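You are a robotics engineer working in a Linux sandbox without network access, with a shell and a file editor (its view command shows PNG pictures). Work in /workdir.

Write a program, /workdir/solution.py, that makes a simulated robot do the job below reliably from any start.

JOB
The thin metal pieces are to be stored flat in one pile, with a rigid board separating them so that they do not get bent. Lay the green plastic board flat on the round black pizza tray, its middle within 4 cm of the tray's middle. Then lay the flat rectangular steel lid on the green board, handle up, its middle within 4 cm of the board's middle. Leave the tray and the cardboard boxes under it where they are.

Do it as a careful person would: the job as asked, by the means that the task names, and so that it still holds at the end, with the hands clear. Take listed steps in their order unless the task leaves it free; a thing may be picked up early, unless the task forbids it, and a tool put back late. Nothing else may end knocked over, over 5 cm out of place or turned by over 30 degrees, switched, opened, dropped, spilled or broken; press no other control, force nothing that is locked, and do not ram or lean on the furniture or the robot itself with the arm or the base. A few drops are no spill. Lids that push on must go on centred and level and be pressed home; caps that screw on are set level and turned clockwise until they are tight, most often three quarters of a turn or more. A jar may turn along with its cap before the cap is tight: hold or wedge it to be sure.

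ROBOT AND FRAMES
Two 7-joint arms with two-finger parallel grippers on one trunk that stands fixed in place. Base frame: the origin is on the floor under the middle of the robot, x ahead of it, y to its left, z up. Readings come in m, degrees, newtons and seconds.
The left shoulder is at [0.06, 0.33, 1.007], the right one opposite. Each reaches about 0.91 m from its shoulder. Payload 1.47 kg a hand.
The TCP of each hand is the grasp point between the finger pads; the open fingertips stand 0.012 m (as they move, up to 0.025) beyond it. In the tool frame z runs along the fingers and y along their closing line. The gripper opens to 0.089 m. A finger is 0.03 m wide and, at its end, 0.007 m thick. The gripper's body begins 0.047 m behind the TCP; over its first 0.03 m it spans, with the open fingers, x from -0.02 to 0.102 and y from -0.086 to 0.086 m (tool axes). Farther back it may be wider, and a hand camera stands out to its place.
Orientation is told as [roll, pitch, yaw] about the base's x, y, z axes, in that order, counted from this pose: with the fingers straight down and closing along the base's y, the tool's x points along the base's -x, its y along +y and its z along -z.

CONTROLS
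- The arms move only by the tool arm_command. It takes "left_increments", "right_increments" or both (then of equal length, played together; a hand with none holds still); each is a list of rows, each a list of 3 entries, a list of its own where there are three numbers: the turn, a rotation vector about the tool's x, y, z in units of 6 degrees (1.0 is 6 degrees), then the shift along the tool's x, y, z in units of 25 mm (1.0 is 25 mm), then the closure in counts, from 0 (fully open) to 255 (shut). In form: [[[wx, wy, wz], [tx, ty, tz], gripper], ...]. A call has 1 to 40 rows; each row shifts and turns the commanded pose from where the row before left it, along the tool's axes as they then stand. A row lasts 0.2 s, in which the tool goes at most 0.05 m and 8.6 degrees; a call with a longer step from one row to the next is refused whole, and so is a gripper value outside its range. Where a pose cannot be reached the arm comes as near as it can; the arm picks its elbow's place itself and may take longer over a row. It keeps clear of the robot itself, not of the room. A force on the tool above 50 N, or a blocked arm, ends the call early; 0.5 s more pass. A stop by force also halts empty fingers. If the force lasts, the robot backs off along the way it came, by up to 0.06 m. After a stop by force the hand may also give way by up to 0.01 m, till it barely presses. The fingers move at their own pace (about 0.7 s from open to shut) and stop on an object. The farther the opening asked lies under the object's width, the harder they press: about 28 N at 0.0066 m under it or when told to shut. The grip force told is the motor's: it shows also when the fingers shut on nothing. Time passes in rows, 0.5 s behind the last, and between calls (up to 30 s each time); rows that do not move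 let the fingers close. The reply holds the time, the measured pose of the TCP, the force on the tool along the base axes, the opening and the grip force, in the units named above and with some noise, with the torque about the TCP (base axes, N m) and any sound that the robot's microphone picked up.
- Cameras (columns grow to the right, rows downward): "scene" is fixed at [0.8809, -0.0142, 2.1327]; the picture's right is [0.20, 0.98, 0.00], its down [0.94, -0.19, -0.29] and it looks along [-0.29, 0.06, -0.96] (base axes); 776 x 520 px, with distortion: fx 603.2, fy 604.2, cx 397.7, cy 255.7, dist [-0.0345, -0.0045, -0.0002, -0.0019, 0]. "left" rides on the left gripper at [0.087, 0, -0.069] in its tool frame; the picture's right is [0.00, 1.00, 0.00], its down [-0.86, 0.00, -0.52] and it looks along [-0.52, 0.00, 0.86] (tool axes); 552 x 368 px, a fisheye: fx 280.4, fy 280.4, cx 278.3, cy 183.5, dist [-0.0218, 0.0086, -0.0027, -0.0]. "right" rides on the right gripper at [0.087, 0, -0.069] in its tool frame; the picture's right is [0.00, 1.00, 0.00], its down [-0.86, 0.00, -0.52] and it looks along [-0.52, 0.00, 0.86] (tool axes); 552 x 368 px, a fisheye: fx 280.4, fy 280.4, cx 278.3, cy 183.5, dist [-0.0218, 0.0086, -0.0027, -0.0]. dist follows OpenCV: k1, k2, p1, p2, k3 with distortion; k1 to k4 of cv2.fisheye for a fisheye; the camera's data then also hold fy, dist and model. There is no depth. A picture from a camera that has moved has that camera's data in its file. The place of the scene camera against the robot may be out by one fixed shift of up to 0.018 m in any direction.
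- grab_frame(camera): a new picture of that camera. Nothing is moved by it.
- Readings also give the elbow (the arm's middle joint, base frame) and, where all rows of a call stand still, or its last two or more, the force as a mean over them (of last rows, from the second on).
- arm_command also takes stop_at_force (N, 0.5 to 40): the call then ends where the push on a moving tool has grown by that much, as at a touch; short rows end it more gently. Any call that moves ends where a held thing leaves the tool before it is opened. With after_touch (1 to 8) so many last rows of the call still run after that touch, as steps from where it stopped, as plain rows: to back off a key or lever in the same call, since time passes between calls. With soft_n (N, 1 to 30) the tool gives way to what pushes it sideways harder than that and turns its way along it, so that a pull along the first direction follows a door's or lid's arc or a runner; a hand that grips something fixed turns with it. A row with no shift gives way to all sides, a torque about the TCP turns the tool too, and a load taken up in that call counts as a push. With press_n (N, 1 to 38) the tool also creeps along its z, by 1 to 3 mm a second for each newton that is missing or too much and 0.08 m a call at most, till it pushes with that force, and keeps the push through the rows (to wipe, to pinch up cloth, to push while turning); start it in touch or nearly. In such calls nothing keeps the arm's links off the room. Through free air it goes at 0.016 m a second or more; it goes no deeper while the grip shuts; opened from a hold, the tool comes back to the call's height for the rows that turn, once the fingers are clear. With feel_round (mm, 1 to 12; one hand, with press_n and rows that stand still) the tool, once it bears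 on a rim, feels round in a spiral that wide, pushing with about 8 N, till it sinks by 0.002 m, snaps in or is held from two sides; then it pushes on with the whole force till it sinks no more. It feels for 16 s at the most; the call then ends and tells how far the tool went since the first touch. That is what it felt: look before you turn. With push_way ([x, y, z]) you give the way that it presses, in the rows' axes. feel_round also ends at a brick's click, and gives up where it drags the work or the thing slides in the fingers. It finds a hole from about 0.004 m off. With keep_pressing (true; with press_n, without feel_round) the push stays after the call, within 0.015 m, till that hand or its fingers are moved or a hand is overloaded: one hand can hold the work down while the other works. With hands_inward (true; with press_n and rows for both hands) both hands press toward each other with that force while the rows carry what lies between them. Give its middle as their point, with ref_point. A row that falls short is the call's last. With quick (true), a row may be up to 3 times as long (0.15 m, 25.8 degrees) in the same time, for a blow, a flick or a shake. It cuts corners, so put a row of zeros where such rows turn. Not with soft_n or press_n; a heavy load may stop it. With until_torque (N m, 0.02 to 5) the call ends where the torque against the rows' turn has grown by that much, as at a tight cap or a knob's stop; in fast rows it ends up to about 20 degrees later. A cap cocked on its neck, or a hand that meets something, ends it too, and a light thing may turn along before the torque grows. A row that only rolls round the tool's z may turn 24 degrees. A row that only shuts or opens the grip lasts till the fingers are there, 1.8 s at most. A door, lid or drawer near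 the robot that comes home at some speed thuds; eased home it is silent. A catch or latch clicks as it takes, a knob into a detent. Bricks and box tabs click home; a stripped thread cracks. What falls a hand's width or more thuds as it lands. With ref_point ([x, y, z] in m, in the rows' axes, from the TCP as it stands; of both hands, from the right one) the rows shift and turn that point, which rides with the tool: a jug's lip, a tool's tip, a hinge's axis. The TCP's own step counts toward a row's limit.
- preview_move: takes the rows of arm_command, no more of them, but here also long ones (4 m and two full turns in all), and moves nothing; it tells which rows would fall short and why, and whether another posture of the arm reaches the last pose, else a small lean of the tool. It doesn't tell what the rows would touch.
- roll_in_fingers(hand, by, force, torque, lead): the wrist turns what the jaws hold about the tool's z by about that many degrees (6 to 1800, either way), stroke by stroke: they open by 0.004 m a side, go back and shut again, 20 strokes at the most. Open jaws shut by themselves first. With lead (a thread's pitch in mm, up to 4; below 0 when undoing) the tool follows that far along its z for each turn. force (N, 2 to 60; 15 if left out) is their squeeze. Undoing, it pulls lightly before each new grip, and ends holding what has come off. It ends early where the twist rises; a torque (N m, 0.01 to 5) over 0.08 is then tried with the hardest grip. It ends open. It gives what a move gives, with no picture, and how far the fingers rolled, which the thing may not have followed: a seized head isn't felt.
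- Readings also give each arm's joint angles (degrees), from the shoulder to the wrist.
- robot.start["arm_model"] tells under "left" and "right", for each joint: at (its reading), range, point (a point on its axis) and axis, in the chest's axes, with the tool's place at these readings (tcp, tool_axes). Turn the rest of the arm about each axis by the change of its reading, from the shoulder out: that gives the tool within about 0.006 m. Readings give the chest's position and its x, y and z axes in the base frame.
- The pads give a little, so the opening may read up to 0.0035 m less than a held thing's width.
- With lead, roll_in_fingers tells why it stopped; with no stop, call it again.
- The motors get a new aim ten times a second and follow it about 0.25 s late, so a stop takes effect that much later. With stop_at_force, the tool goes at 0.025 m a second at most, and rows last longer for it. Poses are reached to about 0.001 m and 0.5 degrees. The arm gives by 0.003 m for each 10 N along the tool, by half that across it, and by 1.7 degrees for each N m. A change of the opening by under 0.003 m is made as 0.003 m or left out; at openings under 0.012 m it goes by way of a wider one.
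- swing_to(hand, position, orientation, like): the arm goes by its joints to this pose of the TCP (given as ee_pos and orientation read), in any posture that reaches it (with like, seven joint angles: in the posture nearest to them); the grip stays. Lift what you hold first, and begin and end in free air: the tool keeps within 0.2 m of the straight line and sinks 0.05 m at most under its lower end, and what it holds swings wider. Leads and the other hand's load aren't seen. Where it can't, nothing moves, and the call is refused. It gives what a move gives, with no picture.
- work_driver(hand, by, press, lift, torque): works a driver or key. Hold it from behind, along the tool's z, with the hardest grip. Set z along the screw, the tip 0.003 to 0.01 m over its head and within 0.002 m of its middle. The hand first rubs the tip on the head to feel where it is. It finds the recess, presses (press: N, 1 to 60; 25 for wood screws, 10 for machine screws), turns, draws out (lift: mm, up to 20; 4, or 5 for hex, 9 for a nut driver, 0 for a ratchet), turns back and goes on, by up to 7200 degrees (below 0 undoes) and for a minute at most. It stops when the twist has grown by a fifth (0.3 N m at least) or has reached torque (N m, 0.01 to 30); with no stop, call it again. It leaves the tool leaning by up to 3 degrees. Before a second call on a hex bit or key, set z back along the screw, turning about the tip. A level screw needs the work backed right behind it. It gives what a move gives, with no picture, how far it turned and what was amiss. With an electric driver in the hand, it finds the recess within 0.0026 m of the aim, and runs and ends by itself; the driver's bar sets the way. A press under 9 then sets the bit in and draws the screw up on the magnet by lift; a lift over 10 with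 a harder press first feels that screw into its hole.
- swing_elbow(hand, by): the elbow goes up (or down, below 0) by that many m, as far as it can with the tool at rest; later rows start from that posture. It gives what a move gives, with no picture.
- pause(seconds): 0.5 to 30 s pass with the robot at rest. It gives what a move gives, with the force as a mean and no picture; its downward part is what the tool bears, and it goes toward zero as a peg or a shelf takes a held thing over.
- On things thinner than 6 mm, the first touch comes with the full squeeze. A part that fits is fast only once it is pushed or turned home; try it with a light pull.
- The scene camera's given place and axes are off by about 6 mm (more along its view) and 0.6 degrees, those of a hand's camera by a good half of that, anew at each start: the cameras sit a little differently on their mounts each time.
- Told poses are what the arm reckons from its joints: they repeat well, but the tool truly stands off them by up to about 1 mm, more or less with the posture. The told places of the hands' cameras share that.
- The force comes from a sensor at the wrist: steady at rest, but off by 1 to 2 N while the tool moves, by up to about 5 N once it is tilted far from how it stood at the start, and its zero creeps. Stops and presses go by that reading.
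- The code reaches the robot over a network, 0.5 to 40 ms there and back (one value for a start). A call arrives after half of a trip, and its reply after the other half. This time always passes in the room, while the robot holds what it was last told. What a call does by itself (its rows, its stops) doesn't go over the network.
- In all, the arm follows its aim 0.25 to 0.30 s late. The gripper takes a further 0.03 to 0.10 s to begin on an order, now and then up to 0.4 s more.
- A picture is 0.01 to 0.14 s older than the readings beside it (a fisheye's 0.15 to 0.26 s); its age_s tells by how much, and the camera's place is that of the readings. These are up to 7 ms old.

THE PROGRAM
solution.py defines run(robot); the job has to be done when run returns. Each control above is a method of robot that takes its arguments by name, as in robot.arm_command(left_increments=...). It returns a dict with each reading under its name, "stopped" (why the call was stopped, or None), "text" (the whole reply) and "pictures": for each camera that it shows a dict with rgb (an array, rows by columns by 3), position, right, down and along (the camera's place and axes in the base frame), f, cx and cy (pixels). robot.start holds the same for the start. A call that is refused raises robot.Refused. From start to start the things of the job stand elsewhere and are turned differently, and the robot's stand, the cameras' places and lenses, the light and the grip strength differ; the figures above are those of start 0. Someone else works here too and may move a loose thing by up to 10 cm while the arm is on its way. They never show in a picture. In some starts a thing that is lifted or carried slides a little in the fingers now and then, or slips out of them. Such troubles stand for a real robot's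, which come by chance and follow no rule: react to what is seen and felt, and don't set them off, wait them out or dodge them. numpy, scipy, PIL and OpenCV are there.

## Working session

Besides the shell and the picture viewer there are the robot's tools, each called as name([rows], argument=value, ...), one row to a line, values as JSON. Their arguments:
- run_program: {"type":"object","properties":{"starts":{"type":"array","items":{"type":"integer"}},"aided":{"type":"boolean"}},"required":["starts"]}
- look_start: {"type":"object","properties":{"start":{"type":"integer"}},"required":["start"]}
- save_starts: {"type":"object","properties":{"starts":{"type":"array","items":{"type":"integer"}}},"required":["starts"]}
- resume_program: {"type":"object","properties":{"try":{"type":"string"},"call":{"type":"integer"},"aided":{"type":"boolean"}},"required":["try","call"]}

Start 0 reads:
t: 0.0
left_ee_pos: [0.3197, 0.6345, 1.1805]
left_orientation: [0.0, -0.1, -0.2]
left_force: [0.0, 0.0, 0.0]
left_moment: [0.0, 0.0, 0.0]
left_finger_gap: 0.0888
left_finger_force: 0.0
left_joint angles: [-35.3, -11.4, -12.0, 93.5, -2.3, 97.7, 132.5]
left_elbow: [0.047, 0.3341, 1.3041]
right_ee_pos: [0.3837, -0.0793, 1.1968]
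right_orientation: [-0.1, 0.1, -0.1]
right_force: [0.0, 0.0, 0.0]
right_moment: [0.0, 0.0, 0.0]
right_finger_gap: 0.0888
right_finger_force: 0.2
right_joint angles: [34.4, -7.9, 3.0, 87.3, 0.4, 100.8, -142.6]
right_elbow: [0.0679, -0.321, 1.3041]
chest position: [0.0, -0.0001, 1.0071]
chest axes: [[1.0, 0.0, 0.0], [0.0, 1.0, 0.0], [0.0, 0.0, 1.0]]
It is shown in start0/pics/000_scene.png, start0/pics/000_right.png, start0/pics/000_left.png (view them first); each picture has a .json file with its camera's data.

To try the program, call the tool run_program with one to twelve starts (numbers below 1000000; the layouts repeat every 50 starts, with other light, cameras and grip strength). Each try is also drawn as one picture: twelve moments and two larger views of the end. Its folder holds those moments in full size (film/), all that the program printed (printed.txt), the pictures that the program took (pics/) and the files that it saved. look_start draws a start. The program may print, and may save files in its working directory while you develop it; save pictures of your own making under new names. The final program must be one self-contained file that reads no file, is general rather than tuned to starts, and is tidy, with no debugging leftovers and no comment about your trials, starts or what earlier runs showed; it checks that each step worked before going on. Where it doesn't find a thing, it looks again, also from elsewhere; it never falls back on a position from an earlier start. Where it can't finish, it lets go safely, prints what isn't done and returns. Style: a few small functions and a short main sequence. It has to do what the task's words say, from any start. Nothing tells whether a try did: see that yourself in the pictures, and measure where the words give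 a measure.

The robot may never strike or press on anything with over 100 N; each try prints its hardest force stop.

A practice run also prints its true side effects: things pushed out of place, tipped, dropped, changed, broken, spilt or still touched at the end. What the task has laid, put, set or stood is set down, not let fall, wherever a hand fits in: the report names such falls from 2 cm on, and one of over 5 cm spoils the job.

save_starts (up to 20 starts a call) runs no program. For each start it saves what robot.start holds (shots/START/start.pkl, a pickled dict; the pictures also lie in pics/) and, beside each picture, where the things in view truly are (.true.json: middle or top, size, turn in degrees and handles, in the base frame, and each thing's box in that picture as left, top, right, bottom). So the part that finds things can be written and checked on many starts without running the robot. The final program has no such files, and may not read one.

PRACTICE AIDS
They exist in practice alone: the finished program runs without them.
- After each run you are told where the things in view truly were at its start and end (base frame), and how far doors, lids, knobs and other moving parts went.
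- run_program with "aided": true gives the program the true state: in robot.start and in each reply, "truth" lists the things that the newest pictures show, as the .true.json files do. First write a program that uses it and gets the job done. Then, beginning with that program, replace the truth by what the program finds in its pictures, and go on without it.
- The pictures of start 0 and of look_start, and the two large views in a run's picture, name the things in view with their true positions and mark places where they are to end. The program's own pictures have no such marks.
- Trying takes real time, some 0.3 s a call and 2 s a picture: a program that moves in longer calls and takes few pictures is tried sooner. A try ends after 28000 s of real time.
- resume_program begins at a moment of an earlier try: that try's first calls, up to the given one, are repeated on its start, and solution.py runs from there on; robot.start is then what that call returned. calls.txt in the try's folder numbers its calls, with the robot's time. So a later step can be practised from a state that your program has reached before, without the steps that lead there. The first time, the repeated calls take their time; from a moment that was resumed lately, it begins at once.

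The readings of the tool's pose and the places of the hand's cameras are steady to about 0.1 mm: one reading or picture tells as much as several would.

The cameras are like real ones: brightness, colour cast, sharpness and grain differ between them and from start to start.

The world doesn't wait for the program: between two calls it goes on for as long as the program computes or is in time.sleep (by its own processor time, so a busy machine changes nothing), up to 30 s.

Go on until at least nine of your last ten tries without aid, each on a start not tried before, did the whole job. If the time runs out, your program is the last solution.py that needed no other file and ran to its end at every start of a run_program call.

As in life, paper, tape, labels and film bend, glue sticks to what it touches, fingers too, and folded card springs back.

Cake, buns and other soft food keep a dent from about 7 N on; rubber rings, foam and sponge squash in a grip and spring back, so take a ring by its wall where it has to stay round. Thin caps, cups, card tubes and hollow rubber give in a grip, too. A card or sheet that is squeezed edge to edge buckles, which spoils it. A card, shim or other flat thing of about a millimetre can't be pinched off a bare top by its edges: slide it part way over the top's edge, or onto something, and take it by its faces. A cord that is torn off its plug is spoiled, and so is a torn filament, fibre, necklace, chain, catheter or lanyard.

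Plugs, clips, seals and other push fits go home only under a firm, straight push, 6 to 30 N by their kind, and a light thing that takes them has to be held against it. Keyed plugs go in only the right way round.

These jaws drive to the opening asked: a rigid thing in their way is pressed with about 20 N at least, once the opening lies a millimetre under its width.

```bash
cd /workdir; ls -laR . | head -50; cat start0/pics/*.json
```

```text
.:
total 16
drwxr-xr-x  4 agent agent 4096 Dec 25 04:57 .
drwxr-xr-x 22 root  root  4096 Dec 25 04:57 ..
drwxr-xr-x  2 agent agent 4096 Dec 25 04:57 pics
drwxr-xr-x  3 agent agent 4096 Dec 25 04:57 start0

./pics:
total 8
drwxr-xr-x 2 agent agent 4096 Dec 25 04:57 .
drwxr-xr-x 4 agent agent 4096 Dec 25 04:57 ..

./start0:
total 12
drwxr-xr-x 3 agent agent 4096 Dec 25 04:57 .
drwxr-xr-x 4 agent agent 4096 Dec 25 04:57 ..
drwxr-xr-x 2 agent agent 4096 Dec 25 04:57 pics

./start0/pics:
total 1064
drwxr-xr-x 2 agent agent   4096 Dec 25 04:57 .
drwxr-xr-x 3 agent agent   4096 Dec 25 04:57 ..
-rw-r--r-- 1 agent agent    266 Jan  1  1970 000_left.json
-rw-r--r-- 1 agent agent 253497 Jan  1  1970 000_left.png
-rw-r--r-- 1 agent agent    272 Jan  1  1970 000_right.json
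-rw-r--r-- 1 agent agent 273392 Jan  1  1970 000_right.png
-rw-r--r-- 1 agent agent    279 Jan  1  1970 000_scene.json
-rw-r--r-- 1 agent agent 538973 Jan  1  1970 000_scene.png
{"position": [0.2324, 0.6332, 1.2483], "right": [0.0033, 1.0, 0.0], "down": [0.8554, -0.0028, 0.518], "along": [0.518, -0.0017, -0.8554], "f": 280.4, "cx": 278.3, "cy": 183.5, "fy": 280.4, "dist": [-0.0218, 0.0086, -0.0027, -0.0], "model": "fisheye", "age_s": 0.226}{"position": [0.2971, -0.0782, 1.266], "right": [0.0011, 1.0, -0.0002], "down": [0.8576, -0.0008, 0.5144], "along": [0.5144, -0.0007, -0.8576], "f": 280.4, "cx": 278.3, "cy": 183.5, "fy": 280.4, "dist": [-0.0218, 0.0086, -0.0027, -0.0], "model": "fisheye", "age_s": 0.228}{"position": [0.8809, -0.0142, 2.1327], "right": [0.2017, 0.9794, 0.0], "down": [0.9369, -0.1929, -0.2915], "along": [-0.2855, 0.0588, -0.9566], "f": 603.2, "cx": 397.7, "cy": 255.7, "fy": 604.2, "dist": [-0.0345, -0.0045, -0.0002, -0.0019, 0], "model": "radial", "age_s": 0.016}
```

View /workdir/start0/pics/000_scene.png

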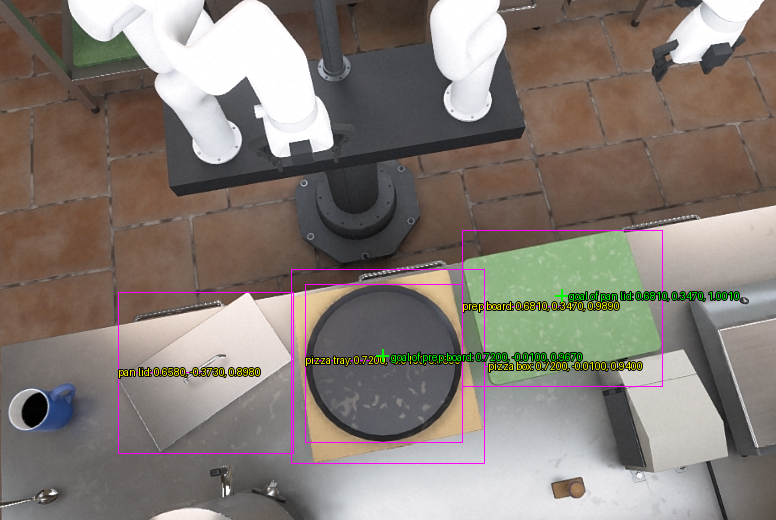

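View /workdir/start0/pics/000_right.png

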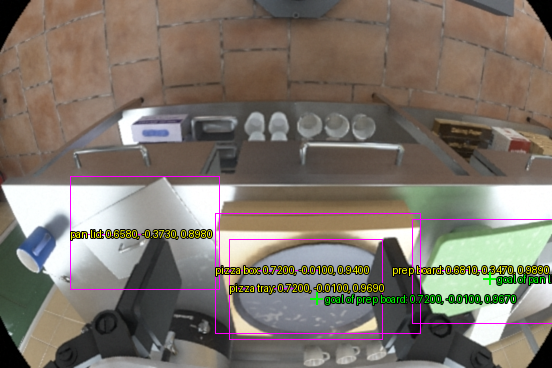

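View /workdir/start0/pics/000_left.png

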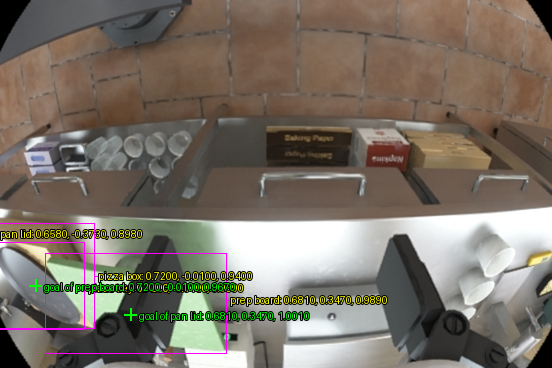

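save_starts(starts=[0,1,2,3,4,5,6,7,8,9,10,11,12,13,14,15,16,17,18,19])

```text
shots/0: start.pkl, pics/000_scene.true.json, pics/000_right.true.json, pics/000_left.true.json
shots/1: start.pkl, pics/000_scene.true.json, pics/000_right.true.json, pics/000_left.true.json
shots/2: start.pkl, pics/000_scene.true.json, pics/000_right.true.json, pics/000_left.true.json
shots/3: start.pkl, pics/000_scene.true.json, pics/000_right.true.json, pics/000_left.true.json
shots/4: start.pkl, pics/000_scene.true.json, pics/000_right.true.json, pics/000_left.true.json
shots/5: start.pkl, pics/000_scene.true.json, pics/000_right.true.json, pics/000_left.true.json
shots/6: start.pkl, pics/000_scene.true.json, pics/000_right.true.json, pics/000_left.true.json
shots/7: start.pkl, pics/000_scene.true.json, pics/000_right.true.json, pics/000_left.true.json
shots/8: start.pkl, pics/000_scene.true.json, pics/000_right.true.json, pics/000_left.true.json
shots/9: start.pkl, pics/000_scene.true.json, pics/000_right.true.json, pics/000_left.true.json
shots/10: start.pkl, pics/000_scene.true.json, pics/000_right.true.json, pics/000_left.true.json
shots/11: start.pkl, pics/000_scene.true.json, pics/000_right.true.json, pics/000_left.true.json
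shots/12: start.pkl, pics/000_scene.true.json, pics/000_right.true.json, pics/000_left.true.json
shots/13: start.pkl, pics/000_scene.true.json, pics/000_right.true.json, pics/000_left.true.json
shots/14: start.pkl, pics/000_scene.true.json, pics/000_right.true.json, pics/000_left.true.json
shots/15: start.pkl, pics/000_scene.true.json, pics/000_right.true.json, pics/000_left.true.json
shots/16: start.pkl, pics/000_scene.true.json, pics/000_right.true.json, pics/000_left.true.json
shots/17: start.pkl, pics/000_scene.true.json, pics/000_right.true.json, pics/000_left.true.json
shots/18: start.pkl, pics/000_scene.true.json, pics/000_right.true.json, pics/000_left.true.json
shots/19: start.pkl, pics/000_scene.true.json, pics/000_right.true.json, pics/000_left.true.json
```

```bash
cd /workdir; ls -R shots | head -40; cat shots/0/pics/*scene*.true.json; python3 -c "
import pickle
d=pickle.load(open('shots/0/start.pkl','rb'))
for k,v in d.items():
    if k=='pictures':
        for c,p in v.items(): print(c,{a:(b if a!='rgb' else b.shape) for a,b in p.items()})
    else: print(k,repr(v))
"; nproc; python3 -V; pip list 2>/dev/null
```

```text
shots:
0
1
10
11
12
13
14
15
16
17
18
19
2
3
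4
5
6
7
8
9

shots/0:
pics
start.pkl

shots/0/pics:
000_left.json
000_left.png
000_left.true.json
000_right.json
000_right.png
000_right.true.json
000_scene.json
000_scene.png
000_scene.true.json

shots/1:
pics
start.pkl
{"time_s": 0.0, "things": [{"name": "prep board", "centre": [0.681, 0.347, 0.989], "size": [0.34, 0.25, 0.018], "yaw": 91.0, "tilt": 0, "foot_top_z": [0.98, 0.998], "box": [462, 230, 662, 386]}, {"name": "pizza tray", "centre": [0.72, -0.01, 0.969], "size": [0.3, 0.285, 0.018], "yaw": 90.0, "tilt": 0, "foot_top_z": [0.96, 0.978], "box": [305, 284, 462, 442]}, {"name": "pan lid", "centre": [0.658, -0.373, 0.898], "size": [0.177, 0.316, 0.037], "yaw": 25.0, "tilt": 0, "foot_top_z": [0.879, 0.916], "handles": [[0.658, -0.373, 0.911]], "box": [118, 292, 293, 453]}, {"name": "pizza box", "centre": [0.72, -0.01, 0.94], "size": [0.32, 0.32, 0.04], "yaw": 90.0, "tilt": 0, "foot_top_z": [0.92, 0.96], "box": [291, 269, 484, 463]}]}stopped None
text 't: 0.0\nleft_ee_pos: [0.3197, 0.6345, 1.1805]\nleft_orientation: [0.0, -0.1, -0.2]\nleft_force: [0.0, 0.0, 0.0]\nleft_moment: [0.0, 0.0, 0.0]\nleft_finger_gap: 0.0888\nleft_finger_force: 0.0\nleft_joint angles: [-35.3, -11.4, -12.0, 93.5, -2.3, 97.7, 132.5]\nleft_elbow: [0.047, 0.3341, 1.3041]\nright_ee_pos: [0.3837, -0.0793, 1.1968]\nright_orientation: [-0.1, 0.1, -0.1]\nright_force: [0.0, 0.0, 0.0]\nright_moment: [0.0, 0.0, 0.0]\nright_finger_gap: 0.0888\nright_finger_force: 0.2\nright_joint angles: [34.4, -7.9, 3.0, 87.3, 0.4, 100.8, -142.6]\nright_elbow: [0.0679, -0.321, 1.3041]\nchest position: [0.0, -0.0001, 1.0071]\nchest axes: [[1.0, 0.0, 0.0], [0.0, 1.0, 0.0], [0.0, 0.0, 1.0]]'
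t 0.0
left_ee_pos [0.3197, 0.6345, 1.1805]
left_orientation [0.0, -0.1, -0.2]
left_force [0.0, 0.0, 0.0]
left_moment [0.0, 0.0, 0.0]
left_finger_gap 0.0888
left_finger_force 0.0
left_joint angles [-35.3, -11.4, -12.0, 93.5, -2.3, 97.7, 132.5]
left_elbow [0.047, 0.3341, 1.3041]
right_ee_pos [0.3837, -0.0793, 1.1968]
right_orientation [-0.1, 0.1, -0.1]
right_force [0.0, 0.0, 0.0]
right_moment [0.0, 0.0, 0.0]
right_finger_gap 0.0888
right_finger_force 0.2
right_joint angles [34.4, -7.9, 3.0, 87.3, 0.4, 100.8, -142.6]
right_elbow [0.0679, -0.321, 1.3041]
chest position [0.0, -0.0001, 1.0071]
chest axes [[1.0, 0.0, 0.0], [0.0, 1.0, 0.0], [0.0, 0.0, 1.0]]
scene {'position': array([ 0.8809, -0.0142,  2.1327]), 'right': array([0.2017, 0.9794, 0.    ]), 'down': array([ 0.9369, -0.1929, -0.2915]), 'along': array([-0.2855,  0.0588, -0.9566]), 'f': 603.2, 'cx': 397.7, 'cy': 255.7, 'fy': 604.2, 'dist': array([-0.0345, -0.0045, -0.0002, -0.0019,  0.    ]), 'model': 'radial', 'age_s': 0.016, 'rgb': (520, 776, 3)}
right {'position': array([ 0.2971, -0.0782,  1.266 ]), 'right': array([ 1.1e-03,  1.0e+00, -2.0e-04]), 'down': array([ 8.576e-01, -8.000e-04,  5.144e-01]), 'along': array([ 5.144e-01, -7.000e-04, -8.576e-01]), 'f': 280.4, 'cx': 278.3, 'cy': 183.5, 'fy': 280.4, 'dist': array([-0.0218,  0.0086, -0.0027, -0.    ]), 'model': 'fisheye', 'age_s': 0.228, 'rgb': (368, 552, 3)}
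left {'position': array([0.2324, 0.6332, 1.2483]), 'right': array([0.0033, 1.    , 0.    ]), 'down': array([ 0.8554, -0.0028,  0.518 ]), 'along': array([ 0.518 , -0.0017, -0.8554]), 'f': 280.4, 'cx': 278.3, 'cy': 183.5, 'fy': 280.4, 'dist': array([-0.0218,  0.0086, -0.0027, -0.    ]), 'model': 'fisheye', 'age_s': 0.226, 'rgb': (368, 552, 3)}
arm_model {'left': {'at': [-35.3, -11.43, -11.98, 93.47, -2.29, 97.68, 132.46], 'range': [[-175.0, 175.0], [-116.0, 118.0], [-175.0, 175.0], [-3.0, 181.0], [-175.0, 175.0], [-95.0, 178.0], [-175.0, 175.0]], 'point': [[0.06, 0.33, 0.0], [0.06, 0.33, 0.0], [0.0126, 0.2964, 0.2872], [0.0474, 0.3344, 0.2974], [0.2678, 0.5787, 0.4201], [0.2678, 0.5787, 0.4201], [0.3195, 0.6345, 0.3231]], 'axis': [[0.0, 0.0, -1.0], [-0.5779, 0.8161, 0.0], [0.1617, 0.1145, -0.9802], [-0.7314, 0.6807, -0.0411], [-0.6711, -0.7291, -0.1342], [-0.7356, 0.6774, -0.0015], [-0.0015, 0.0006, 1.0]], 'slides': [False, False, False, False, False, False, False], 'tcp': [0.3197, 0.6344, 0.1733], 'tool_axes': [[-1.0, 0.0031, -0.0015], [0.0031, 1.0, -0.0006], [0.0015, -0.0006, -1.0]]}, 'right': {'at': [34.37, -7.9, 2.96, 87.27, 0.45, 100.77, -142.57], 'range': [[-175.0, 175.0], [-116.0, 118.0], [-175.0, 175.0], [-3.0, 181.0], [-175.0, 175.0], [-95.0, 178.0], [-175.0, 175.0]], 'point': [[0.06, -0.33, 0.0], [0.06, -0.33, 0.0], [0.0267, -0.3527, 0.2902], [0.0681, -0.3212, 0.2974], [0.3239, -0.1251, 0.4367], [0.3239, -0.1251, 0.4367], [0.3841, -0.0791, 0.3395]], 'axis': [[0.0, 0.0, 1.0], [-0.5645, 0.8254, 0.0], [-0.1135, -0.0776, 0.9905], [-0.6059, 0.7955, -0.0071], [0.7811, 0.5966, 0.1843], [-0.6071, 0.7946, 0.0006], [-0.0025, -0.0011, -1.0]], 'slides': [False, False, False, False, False, False, False], 'tcp': [0.3837, -0.0792, 0.1897], 'tool_axes': [[-1.0, 0.0009, 0.0025],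 [0.0009, 1.0, -0.0011], [-0.0025, -0.0011, -1.0]]}}
2
Python 3.13.15
```

save_starts(starts=[20,21,22,23,24,25,26,27,28,29])

```text
shots/20: start.pkl, pics/000_scene.true.json, pics/000_right.true.json, pics/000_left.true.json
shots/21: start.pkl, pics/000_scene.true.json, pics/000_right.true.json, pics/000_left.true.json
shots/22: start.pkl, pics/000_scene.true.json, pics/000_right.true.json, pics/000_left.true.json
shots/23: start.pkl, pics/000_scene.true.json, pics/000_right.true.json, pics/000_left.true.json
shots/24: start.pkl, pics/000_scene.true.json, pics/000_right.true.json, pics/000_left.true.json
shots/25: start.pkl, pics/000_scene.true.json, pics/000_right.true.json, pics/000_left.true.json
shots/26: start.pkl, pics/000_scene.true.json, pics/000_right.true.json, pics/000_left.true.json
shots/27: start.pkl, pics/000_scene.true.json, pics/000_right.true.json, pics/000_left.true.json
shots/28: start.pkl, pics/000_scene.true.json, pics/000_right.true.json, pics/000_left.true.json
shots/29: start.pkl, pics/000_scene.true.json, pics/000_right.true.json, pics/000_left.true.json
```

```bash
cd /workdir; cat > tr.py <<'E'
import json,pickle,glob,sys,os
for s in sorted(int(x) for x in os.listdir('shots')):
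    d=pickle.load(open(f'shots/{s}/start.pkl','rb'))
    t=json.load(open(f'shots/{s}/pics/000_scene.true.json'))
    print(s,'L',d['left_ee_pos'],'R',d['right_ee_pos'],'chest',d['chest position'],'cam',d['pictures']['scene']['position'])
    for th in t['things']:
        print('    ',th['name'],th['centre'],th['size'],th['yaw'],th['tilt'],th['foot_top_z'])
E
python3 tr.py | head -100
python3 -c "
from PIL import Image
for k in range(0,20,4):
    im=Image.new('RGB',(776*2,520*2))
    for i in range(4):
        im.paste(Image.open(f'shots/{k+i}/pics/000_scene.png'),(776*(i%2),520*(i//2)))
    im.save(f'pics/m{k}.png')
"
```

```text
0 L [0.3197, 0.6345, 1.1805] R [0.3837, -0.0793, 1.1968] chest [0.0, -0.0001, 1.0071] cam [ 0.8809 -0.0142  2.1327]
     prep board [0.681, 0.347, 0.989] [0.34, 0.25, 0.018] 91.0 0 [0.98, 0.998]
     pizza tray [0.72, -0.01, 0.969] [0.3, 0.285, 0.018] 90.0 0 [0.96, 0.978]
     pan lid [0.658, -0.373, 0.898] [0.177, 0.316, 0.037] 25.0 0 [0.879, 0.916]
     pizza box [0.72, -0.01, 0.94] [0.32, 0.32, 0.04] 90.0 0 [0.92, 0.96]
1 L [0.3218, 0.6331, 1.1833] R [0.3761, -0.1091, 1.1733] chest [0.0001, -0.0001, 1.007] cam [ 0.679  -0.0339  2.1741]
     prep board [0.68, 0.347, 0.989] [0.34, 0.25, 0.018] 91.0 0 [0.98, 0.998]
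     pizza tray [0.72, -0.01, 0.969] [0.3, 0.285, 0.018] 90.0 0 [0.96, 0.978]
     pan lid [0.727, -0.386, 0.898] [0.177, 0.316, 0.037] 9.0 0 [0.879, 0.916]
     pizza box [0.72, -0.01, 0.94] [0.32, 0.32, 0.04] 90.0 0 [0.92, 0.96]
2 L [0.3387, 0.6176, 1.2289] R [0.3654, -0.1406, 1.2078] chest [-0.0001, 0.0001, 1.007] cam [0.9565 0.0981 2.1108]
     prep board [0.681, 0.297, 0.989] [0.34, 0.25, 0.018] 91.0 0 [0.98, 0.998]
     pizza tray [0.72, -0.06, 0.969] [0.3, 0.285, 0.018] 90.0 0 [0.96, 0.978]
     pan lid [0.638, -0.4, 0.898] [0.177, 0.316, 0.037] 1.0 0 [0.879, 0.916]
3 L [0.3526, 0.6044, 1.1809] R [0.3646, -0.1436, 1.2035] chest [-0.0, 0.0, 1.007] cam [0.7733 0.259  2.0844]
     prep board [0.681, 0.247, 0.989] [0.34, 0.25, 0.018] 91.0 0 [0.98, 0.998]
     pizza tray [0.72, -0.11, 0.969] [0.3, 0.285, 0.018] 90.0 0 [0.96, 0.978]
     pan lid [0.658, -0.378, 0.898] [0.177, 0.316, 0.037] 89.0 0 [0.879, 0.916]
     pizza box [0.72, -0.11, 0.94] [0.32, 0.32, 0.04] 90.0 0 [0.92, 0.96]
4 L [0.3498, 0.1763, 1.2214] R [0.3697, -0.1287, 1.2112] chest [0.0001, 0.0001, 1.007] cam [ 0.7559 -0.3466  2.035 ]
     prep board [0.581, 0.297, 0.989] [0.34, 0.25, 0.018] 91.0 0 [0.98, 0.998]
     pizza tray [0.62, -0.06, 0.969] [0.3, 0.285, 0.018] 90.0 0 [0.96, 0.978]
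     pan lid [0.613, -0.417, 0.898] [0.177, 0.316, 0.037] 11.0 0 [0.879, 0.916]
     pizza box [0.62, -0.06, 0.94] [0.32, 0.32, 0.04] 90.0 0 [0.92, 0.96]
     pizza box [0.62, -0.06, 0.9] [0.32, 0.32, 0.04] 90.0 0 [0.88, 0.92]
5 L [0.3174, 0.637, 1.2069] R [0.3726, -0.12, 1.1646] chest [0.0, 0.0002, 1.0069] cam [0.7893 0.415  2.0766]
     prep board [0.631, 0.347, 0.989] [0.34, 0.25, 0.018] 91.0 0 [0.98, 0.998]
     pizza tray [0.67, -0.01, 0.969] [0.3, 0.285, 0.018] 90.0 0 [0.96, 0.978]
     pan lid [0.572, -0.378, 0.898] [0.177, 0.316, 0.037] -9.0 0 [0.879, 0.916]
     pizza box [0.67, -0.01, 0.94] [0.32, 0.32, 0.04] 90.0 0 [0.92, 0.96]
     pizza box [0.67, -0.01, 0.9] [0.32, 0.32, 0.04] 90.0 0 [0.88, 0.92]
6 L [0.3631, 0.5918, 1.168] R [0.3378, -0.1979, 1.227] chest [-0.0001, 0.0, 1.0071] cam [ 0.5551 -0.1233  2.1765]
     prep board [0.63, 0.247, 0.989] [0.34, 0.25, 0.018] 91.0 0 [0.98, 0.998]
     pizza tray [0.67, -0.11, 0.969] [0.3, 0.285, 0.018] 90.0 0 [0.96, 0.978]
     pan lid [0.585, -0.486, 0.898] [0.177, 0.316, 0.037] -165.0 0 [0.879, 0.916]Traceback (most recent call last):
  File "/workdir/tr.py", line 7, in <module>
    print('    ',th['name'],th['centre'],th['size'],th['yaw'],th['tilt'],th['foot_top_z'])
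                                         ~~^^^^^^^^
KeyError: 'size'
```

```bash
cd /workdir; cat > tr.py <<'E'
import json,pickle,glob,sys,os
for s in sorted(int(x) for x in os.listdir('shots')):
    d=pickle.load(open(f'shots/{s}/start.pkl','rb'))
    t=json.load(open(f'shots/{s}/pics/000_scene.true.json'))
    print(s,'L',d['left_ee_pos'],d['left_orientation'],'R',d['right_ee_pos'],d['right_orientation'],'chest',d['chest position'][2],'cam',d['pictures']['scene']['position'],d['pictures']['scene']['f'])
    for th in t['things']:
        if th['name']=='pizza box': continue
        print('    ',*[v for k,v in th.items() if k not in('box','handles')])
E
python3 tr.py
```

```text
0 L [0.3197, 0.6345, 1.1805] [0.0, -0.1, -0.2] R [0.3837, -0.0793, 1.1968] [-0.1, 0.1, -0.1] chest 1.0071 cam [ 0.8809 -0.0142  2.1327] 603.2
     prep board [0.681, 0.347, 0.989] [0.34, 0.25, 0.018] 91.0 0 [0.98, 0.998]
     pizza tray [0.72, -0.01, 0.969] [0.3, 0.285, 0.018] 90.0 0 [0.96, 0.978]
     pan lid [0.658, -0.373, 0.898] [0.177, 0.316, 0.037] 25.0 0 [0.879, 0.916]
1 L [0.3218, 0.6331, 1.1833] [-0.1, 0.1, -0.1] R [0.3761, -0.1091, 1.1733] [0.0, 0.0, 0.0] chest 1.007 cam [ 0.679  -0.0339  2.1741] 562.9
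     prep board [0.68, 0.347, 0.989] [0.34, 0.25, 0.018] 91.0 0 [0.98, 0.998]
     pizza tray [0.72, -0.01, 0.969] [0.3, 0.285, 0.018] 90.0 0 [0.96, 0.978]
     pan lid [0.727, -0.386, 0.898] [0.177, 0.316, 0.037] 9.0 0 [0.879, 0.916]
2 L [0.3387, 0.6176, 1.2289] [0.0, 0.0, 0.0] R [0.3654, -0.1406, 1.2078] [0.0, 0.0, 0.0] chest 1.007 cam [0.9565 0.0981 2.1108] 565.0
     prep board [0.681, 0.297, 0.989] [0.34, 0.25, 0.018] 91.0 0 [0.98, 0.998]
     pizza tray [0.72, -0.06, 0.969] [0.3, 0.285, 0.018] 90.0 0 [0.96, 0.978]
     pan lid [0.638, -0.4, 0.898] [0.177, 0.316, 0.037] 1.0 0 [0.879, 0.916]
3 L [0.3526, 0.6044, 1.1809] [0.0, -0.1, 0.0] R [0.3646, -0.1436, 1.2035] [0.0, 0.0, -0.1] chest 1.007 cam [0.7733 0.259  2.0844] 554.2
     prep board [0.681, 0.247, 0.989] [0.34, 0.25, 0.018] 91.0 0 [0.98, 0.998]
     pizza tray [0.72, -0.11, 0.969] [0.3, 0.285, 0.018] 90.0 0 [0.96, 0.978]
     pan lid [0.658, -0.378, 0.898] [0.177, 0.316, 0.037] 89.0 0 [0.879, 0.916]
4 L [0.3498, 0.1763, 1.2214] [0.0, 0.0, 0.0] R [0.3697, -0.1287, 1.2112] [0.0, 0.0, 0.0] chest 1.007 cam [ 0.7559 -0.3466  2.035 ] 439.4
     prep board [0.581, 0.297, 0.989] [0.34, 0.25, 0.018] 91.0 0 [0.98, 0.998]
     pizza tray [0.62, -0.06, 0.969] [0.3, 0.285, 0.018] 90.0 0 [0.96, 0.978]
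     pan lid [0.613, -0.417, 0.898] [0.177, 0.316, 0.037] 11.0 0 [0.879, 0.916]
5 L [0.3174, 0.637, 1.2069] [0.0, -0.1, 0.1] R [0.3726, -0.12, 1.1646] [0.0, 0.0, 0.0] chest 1.0069 cam [0.7893 0.415  2.0766] 580.9
     prep board [0.631, 0.347, 0.989] [0.34, 0.25, 0.018] 91.0 0 [0.98, 0.998]
     pizza tray [0.67, -0.01, 0.969] [0.3, 0.285, 0.018] 90.0 0 [0.96, 0.978]
     pan lid [0.572, -0.378, 0.898] [0.177, 0.316, 0.037] -9.0 0 [0.879, 0.916]
6 L [0.3631, 0.5918, 1.168] [0.0, 0.0, 0.0] R [0.3378, -0.1979, 1.227] [-0.2, -0.2, 0.4] chest 1.0071 cam [ 0.5551 -0.1233  2.1765] 676.1
     prep board [0.63, 0.247, 0.989] [0.34, 0.25, 0.018] 91.0 0 [0.98, 0.998]
     pizza tray [0.67, -0.11, 0.969] [0.3, 0.285, 0.018] 90.0 0 [0.96, 0.978]
     pan lid [0.585, -0.486, 0.898] [0.177, 0.316, 0.037] -165.0 0 [0.879, 0.916]
     label scale tare button [0.686, 0.64, 0.944] slides [0.51, 0.0, -0.86] -0.0 [0.0, 0.002]
7 L [0.3366, 0.2, 1.2243] [0.0, 0.0, 0.0] R [0.3666, -0.139, 1.1714] [0.3, -0.1, -0.1] chest 1.0069 cam [ 0.8572 -0.0065  2.062 ] 626.2
     prep board [0.63, 0.297, 0.989] [0.34, 0.25, 0.018] 91.0 0 [0.98, 0.998]
     pizza tray [0.67, -0.06, 0.969] [0.3, 0.285, 0.018] 90.0 0 [0.96, 0.978]
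     pan lid [0.669, -0.422, 0.898] [0.177, 0.316, 0.037] -6.0 0 [0.879, 0.916]
     small steel pan [0.638, 0.3, 0.93] [0.176, 0.162, 0.1] 90.0 0 [0.88, 0.98]
8 L [0.3168, 0.6375, 1.179] [0.0, 0.0, 0.0] R [0.3055, -0.0937, 1.2615] [0.0, 0.1, 0.1] chest 1.0069 cam [0.3598 0.3226 2.1057] 494.9
     prep board [0.63, 0.347, 0.989] [0.34, 0.25, 0.018] 91.0 0 [0.98, 0.998]
     pizza tray [0.67, -0.01, 0.969] [0.3, 0.285, 0.018] 90.0 0 [0.96, 0.978]
     pan lid [0.573, -0.375, 0.898] [0.177, 0.316, 0.037] 16.0 0 [0.879, 0.916]
     label scale tare button [0.686, 0.74, 0.944] slides [0.51, 0.0, -0.86] -0.0 [0.0, 0.002]
9 L [0.3268, 0.2167, 1.247] [0.0, 0.1, 0.1] R [0.3064, -0.0944, 1.2572] [0.0, 0.0, 0.0] chest 1.007 cam [ 0.9162 -0.2431  2.0245] 511.7
     prep board [0.631, 0.347, 0.989] [0.34, 0.25, 0.018] 91.0 0 [0.98, 0.998]
     pizza tray [0.67, -0.01, 0.969] [0.3, 0.285, 0.018] 90.0 0 [0.96, 0.978]
     pan lid [0.61, -0.4, 0.898] [0.177, 0.316, 0.037] 14.0 0 [0.879, 0.916]
10 L [0.3395, 0.1951, 1.2312] [0.0, 0.0, 0.0] R [0.4585, -0.0636, 1.1962] [0.0, 0.0, 0.0] chest 1.007 cam [0.8186 0.1415 1.9862] 665.2
     prep board [0.581, 0.347, 0.989] [0.34, 0.25, 0.018] 91.0 0 [0.98, 0.998]
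     pizza tray [0.62, -0.01, 0.969] [0.3, 0.285, 0.018] 90.0 0 [0.96, 0.978]
     pan lid [0.558, -0.303, 0.898] [0.177, 0.316, 0.037] -90.0 0 [0.879, 0.916]
     water urn tap lever [0.765, -0.32, 1.053] turns [0.0, -1.0, 0.0] [0.765, -0.32, 1.028] 0.0 [0.0, 60.0]
11 L [0.3548, 0.1659, 1.2547] [0.0, 0.0, 0.0] R [0.3808, -0.0921, 1.1597] [0.0, 0.0, 0.0] chest 1.007 cam [0.7766 0.1979 2.0513] 576.8
     prep board [0.631, 0.347, 0.989] [0.34, 0.25, 0.018] 91.0 0 [0.98, 0.998]
     pizza tray [0.67, -0.01, 0.969] [0.3, 0.285, 0.018] 90.0 0 [0.96, 0.978]
     pan lid [0.616, -0.383, 0.898] [0.177, 0.316, 0.037] -8.0 0 [0.879, 0.916]
12 L [0.2643, 0.5411, 1.2645] [0.0, 0.1, 0.2] R [0.3607, -0.1524, 1.2302] [0.0, 0.0, 0.0] chest 1.0072 cam [0.7056 0.3727 2.075 ] 507.7
     prep board [0.63, 0.297, 0.989] [0.34, 0.25, 0.018] 91.0 0 [0.98, 0.998]
     pizza tray [0.67, -0.06, 0.969] [0.3, 0.285, 0.018] 90.0 0 [0.96, 0.978]
     pan lid [0.556, -0.419, 0.898] [0.177, 0.316, 0.037] 175.0 0 [0.879, 0.916]
13 L [0.317, 0.6374, 1.1671] [0.0, 0.0, 0.0] R [0.3785, -0.1017, 1.2066] [0.0, -0.1, -0.1] chest 1.0069 cam [ 0.4791 -0.0274  2.1572] 648.4
     prep board [0.631, 0.347, 0.989] [0.34, 0.25, 0.018] 91.0 0 [0.98, 0.998]
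     pizza tray [0.67, -0.01, 0.969] [0.3, 0.285, 0.018] 90.0 0 [0.96, 0.978]
     pan lid [0.597, -0.372, 0.898] [0.177, 0.316, 0.037] 157.0 0 [0.879, 0.916]
     label scale tare button [0.686, 0.74, 0.944] slides [0.51, 0.0, -0.86] -0.0 [0.0, 0.002]
14 L [0.3428, 0.6135, 1.1885] [0.0, 0.0, 0.0] R [0.3581, -0.1586, 1.2049] [0.0, 0.0, 0.0] chest 1.007 cam [0.8481 0.0703 2.1527] 538.2
     prep board [0.631, 0.297, 0.989] [0.34, 0.25, 0.018] 91.0 0 [0.98, 0.998]
     pizza tray [0.67, -0.06, 0.969] [0.3, 0.285, 0.018] 90.0 0 [0.96, 0.978]
     pan lid [0.623, -0.446, 0.898] [0.177, 0.316, 0.037] 33.0 0 [0.879, 0.916]
     label scale tare button [0.686, 0.69, 0.944] slides [0.51, 0.0, -0.86] -0.0 [0.0, 0.002]
15 L [0.3626, 0.5927, 1.2044] [0.0, 0.0, -0.1] R [0.3602, -0.1547, 1.1989] [0.0, 0.0, -0.1] chest 1.007 cam [ 0.9031 -0.1462  2.1275] 581.7
     prep board [0.631, 0.247, 0.989] [0.34, 0.25, 0.018] 91.0 0 [0.98, 0.998]
     pizza tray [0.67, -0.11, 0.969] [0.3, 0.285, 0.018] 90.0 0 [0.96, 0.978]
     pan lid [0.584, -0.479, 0.898] [0.177, 0.316, 0.037] -159.0 0 [0.879, 0.916]
     label scale tare button [0.686, 0.64, 0.944] slides [0.51, 0.0, -0.86] -0.0 [0.0, 0.002]
16 L [0.356, 0.1641, 1.2355] [0.1, 0.1, 0.1] R [0.356, -0.1635, 1.2673] [0.0, 0.0, 0.0] chest 1.0071 cam [ 0.729  -0.0983  2.0898] 629.5
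     prep board [0.63, 0.247, 0.989] [0.34, 0.25, 0.018] 91.0 0 [0.98, 0.998]
     pizza tray [0.67, -0.11, 0.969] [0.3, 0.285, 0.018] 90.0 0 [0.96, 0.978]
     pan lid [0.596, -0.478, 0.898] [0.177, 0.316, 0.037] 157.0 0 [0.879, 0.916]
17 L [0.3216, 0.6332, 1.1721] [0.0, 0.0, 0.0] R [0.3692, -0.1299, 1.2387] [0.0, 0.0, 0.0] chest 1.0068 cam [0.7802 0.3755 2.1006] 562.0
     prep board [0.681, 0.347, 0.989] [0.34, 0.25, 0.018] 91.0 0 [0.98, 0.998]
     pizza tray [0.72, -0.01, 0.969] [0.3, 0.285, 0.018] 90.0 0 [0.96, 0.978]
     pan lid [0.659, -0.388, 0.898] [0.177, 0.316, 0.037] -69.0 0 [0.879, 0.916]
18 L [0.3539, 0.1672, 1.2655] [-0.1, -0.1, -0.1] R [0.3555, -0.1644, 1.1891] [0.0, 0.0, 0.0] chest 1.007 cam [ 0.4048 -0.1231  2.0645] 599.5
     prep board [0.631, 0.297, 0.989] [0.34, 0.25, 0.018] 91.0 0 [0.98, 0.998]
     pizza tray [0.67, -0.06, 0.969] [0.3, 0.285, 0.018] 90.0 0 [0.96, 0.978]
     pan lid [0.596, -0.453, 0.898] [0.177, 0.316, 0.037] 85.0 0 [0.879, 0.916]
19 L [0.3445, 0.6116, 1.2179] [0.0, 0.0, 0.0] R [0.3642, -0.1435, 1.2468] [-0.1, 0.0, 0.0] chest 1.007 cam [ 0.7465 -0.0784  2.1665] 510.4
     prep board [0.681, 0.297, 0.989] [0.34, 0.25, 0.018] 91.0 0 [0.98, 0.998]
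     pizza tray [0.72, -0.06, 0.969] [0.3, 0.285, 0.018] 90.0 0 [0.96, 0.978]
     pan lid [0.66, -0.456, 0.898] [0.177, 0.316, 0.037] 107.0 0 [0.879, 0.916]
20 L [0.3395, 0.6158, 1.1833] [0.0, 0.2, 0.0] R [0.3612, -0.1502, 1.2574] [-0.1, 0.0, -0.1] chest 1.007 cam [0.5753 0.1147 2.1469] 483.3
     prep board [0.631, 0.297, 0.989] [0.34, 0.25, 0.018] 91.0 0 [0.98, 0.998]
     pizza tray [0.67, -0.06, 0.969] [0.3, 0.285, 0.018] 90.0 0 [0.96, 0.978]
     pan lid [0.616, -0.423, 0.898] [0.177, 0.316, 0.037] 81.0 0 [0.879, 0.916]
     label scale tare button [0.686, 0.69, 0.944] slides [0.51, 0.0, -0.86] -0.0 [0.0, 0.002]
21 L [0.2682, 0.5371, 1.2622] [0.0, 0.0, 0.0] R [0.3049, -0.0983, 1.2487] [0.1, 0.0, 0.0] chest 1.0072 cam [ 0.4646 -0.0485  2.1813] 676.2
     prep board [0.631, 0.297, 0.989] [0.34, 0.25, 0.018] 91.0 0 [0.98, 0.998]
     pizza tray [0.67, -0.06, 0.969] [0.3, 0.285, 0.018] 90.0 0 [0.96, 0.978]
     pan lid [0.603, -0.456, 0.898] [0.177, 0.316, 0.037] 147.0 0 [0.879, 0.916]
22 L [0.3393, 0.1952, 1.2367] [0.2, 0.0, 0.0] R [0.3752, -0.1136, 1.2193] [0.0, 0.0, 0.1] chest 1.007 cam [ 0.6829 -0.2313  2.0675] 460.8
     prep board [0.68, 0.297, 0.989] [0.34, 0.25, 0.018] 91.0 0 [0.98, 0.998]
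     pizza tray [0.72, -0.06, 0.969] [0.3, 0.285, 0.018] 90.0 0 [0.96, 0.978]
     pan lid [0.639, -0.427, 0.898] [0.177, 0.316, 0.037] -177.0 0 [0.879, 0.916]
23 L [0.347, 0.181, 1.2365] [0.0, 0.0, -0.1] R [0.378, -0.1003, 1.1597] [-0.1, 0.0, 0.1] chest 1.0071 cam [ 0.7458 -0.2903  2.0428] 476.7
     prep board [0.581, 0.297, 0.989] [0.34, 0.25, 0.018] 91.0 0 [0.98, 0.998]
     pizza tray [0.62, -0.06, 0.969] [0.3, 0.285, 0.018] 90.0 0 [0.96, 0.978]
     pan lid [0.579, -0.441, 0.898] [0.177, 0.316, 0.037] -1.0 0 [0.879, 0.916]
24 L [0.3663, 0.1395, 1.231] [-0.1, 0.0, 0.1] R [0.3751, -0.1107, 1.225] [0.0, -0.1, 0.2] chest 1.0071 cam [ 0.7246 -0.0112  2.0934] 628.6
     prep board [0.63, 0.297, 0.989] [0.34, 0.25, 0.018] 91.0 0 [0.98, 0.998]
     pizza tray [0.67, -0.06, 0.969] [0.3, 0.285, 0.018] 90.0 0 [0.96, 0.978]
     pan lid [0.611, -0.417, 0.898] [0.177, 0.316, 0.037] 51.0 0 [0.879, 0.916]
25 L [0.3317, 0.208, 1.2431] [0.1, 0.1, 0.0] R [0.3092, -0.0833, 1.2619] [0.0, 0.0, 0.1] chest 1.0069 cam [ 0.6018 -0.1614  2.0931] 489.5
     prep board [0.58, 0.347, 0.989] [0.34, 0.25, 0.018] 91.0 0 [0.98, 0.998]
     pizza tray [0.62, -0.01, 0.969] [0.3, 0.285, 0.018] 90.0 0 [0.96, 0.978]
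     pan lid [0.557, -0.386, 0.898] [0.177, 0.316, 0.037] 61.0 0 [0.879, 0.916]
26 L [0.3492, 0.1762, 1.2222] [0.0, 0.1, 0.0] R [0.3082, -0.0864, 1.2481] [0.0, 0.0, 0.0] chest 1.0071 cam [0.8453 0.1065 2.0553] 642.9
     prep board [0.631, 0.297, 0.989] [0.34, 0.25, 0.018] 91.0 0 [0.98, 0.998]
     pizza tray [0.67, -0.06, 0.969] [0.3, 0.285, 0.018] 90.0 0 [0.96, 0.978]
     pan lid [0.68, -0.408, 0.898] [0.177, 0.316, 0.037] 8.0 0 [0.879, 0.916]
     small steel pan [0.638, 0.3, 0.93] [0.176, 0.162, 0.1] 90.0 0 [0.88, 0.98]
27 L [0.378, 0.1027, 1.2086] [0.0, 0.0, 0.0] R [0.3429, -0.1877, 1.1847] [0.1, 0.0, 0.1] chest 1.007 cam [0.515  0.0116 2.0822] 409.5
     prep board [0.631, 0.247, 0.989] [0.34, 0.25, 0.018] 91.0 0 [0.98, 0.998]
     pizza tray [0.67, -0.11, 0.969] [0.3, 0.285, 0.018] 90.0 0 [0.96, 0.978]
     pan lid [0.586, -0.498, 0.898] [0.177, 0.316, 0.037] -6.0 0 [0.879, 0.916]
     small steel pan [0.638, 0.25, 0.93] [0.176, 0.162, 0.1] 90.0 0 [0.88, 0.98]
28 L [0.3568, 0.1606, 1.2298] [0.2, 0.0, 0.3] R [0.3668, -0.1375, 1.2555] [0.0, 0.0, 0.1] chest 1.0068 cam [ 0.9923 -0.1726  2.0294] 638.2
     prep board [0.681, 0.247, 0.989] [0.34, 0.25, 0.018] 91.0 0 [0.98, 0.998]
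     pizza tray [0.72, -0.11, 0.969] [0.3, 0.285, 0.018] 90.0 0 [0.96, 0.978]
     pan lid [0.664, -0.528, 0.898] [0.177, 0.316, 0.037] -94.0 0 [0.879, 0.916]
29 L [0.3142, 0.6394, 1.2147] [0.0, 0.0, 0.0] R [0.3657, -0.1397, 1.2082] [0.0, 0.0, 0.0] chest 1.0071 cam [0.7784 0.3897 2.057 ] 560.6
     prep board [0.631, 0.347, 0.989] [0.34, 0.25, 0.018] 91.0 0 [0.98, 0.998]
     pizza tray [0.67, -0.01, 0.969] [0.3, 0.285, 0.018] 90.0 0 [0.96, 0.978]
     pan lid [0.603, -0.35, 0.898] [0.177, 0.316, 0.037] 91.0 0 [0.879, 0.916]
```

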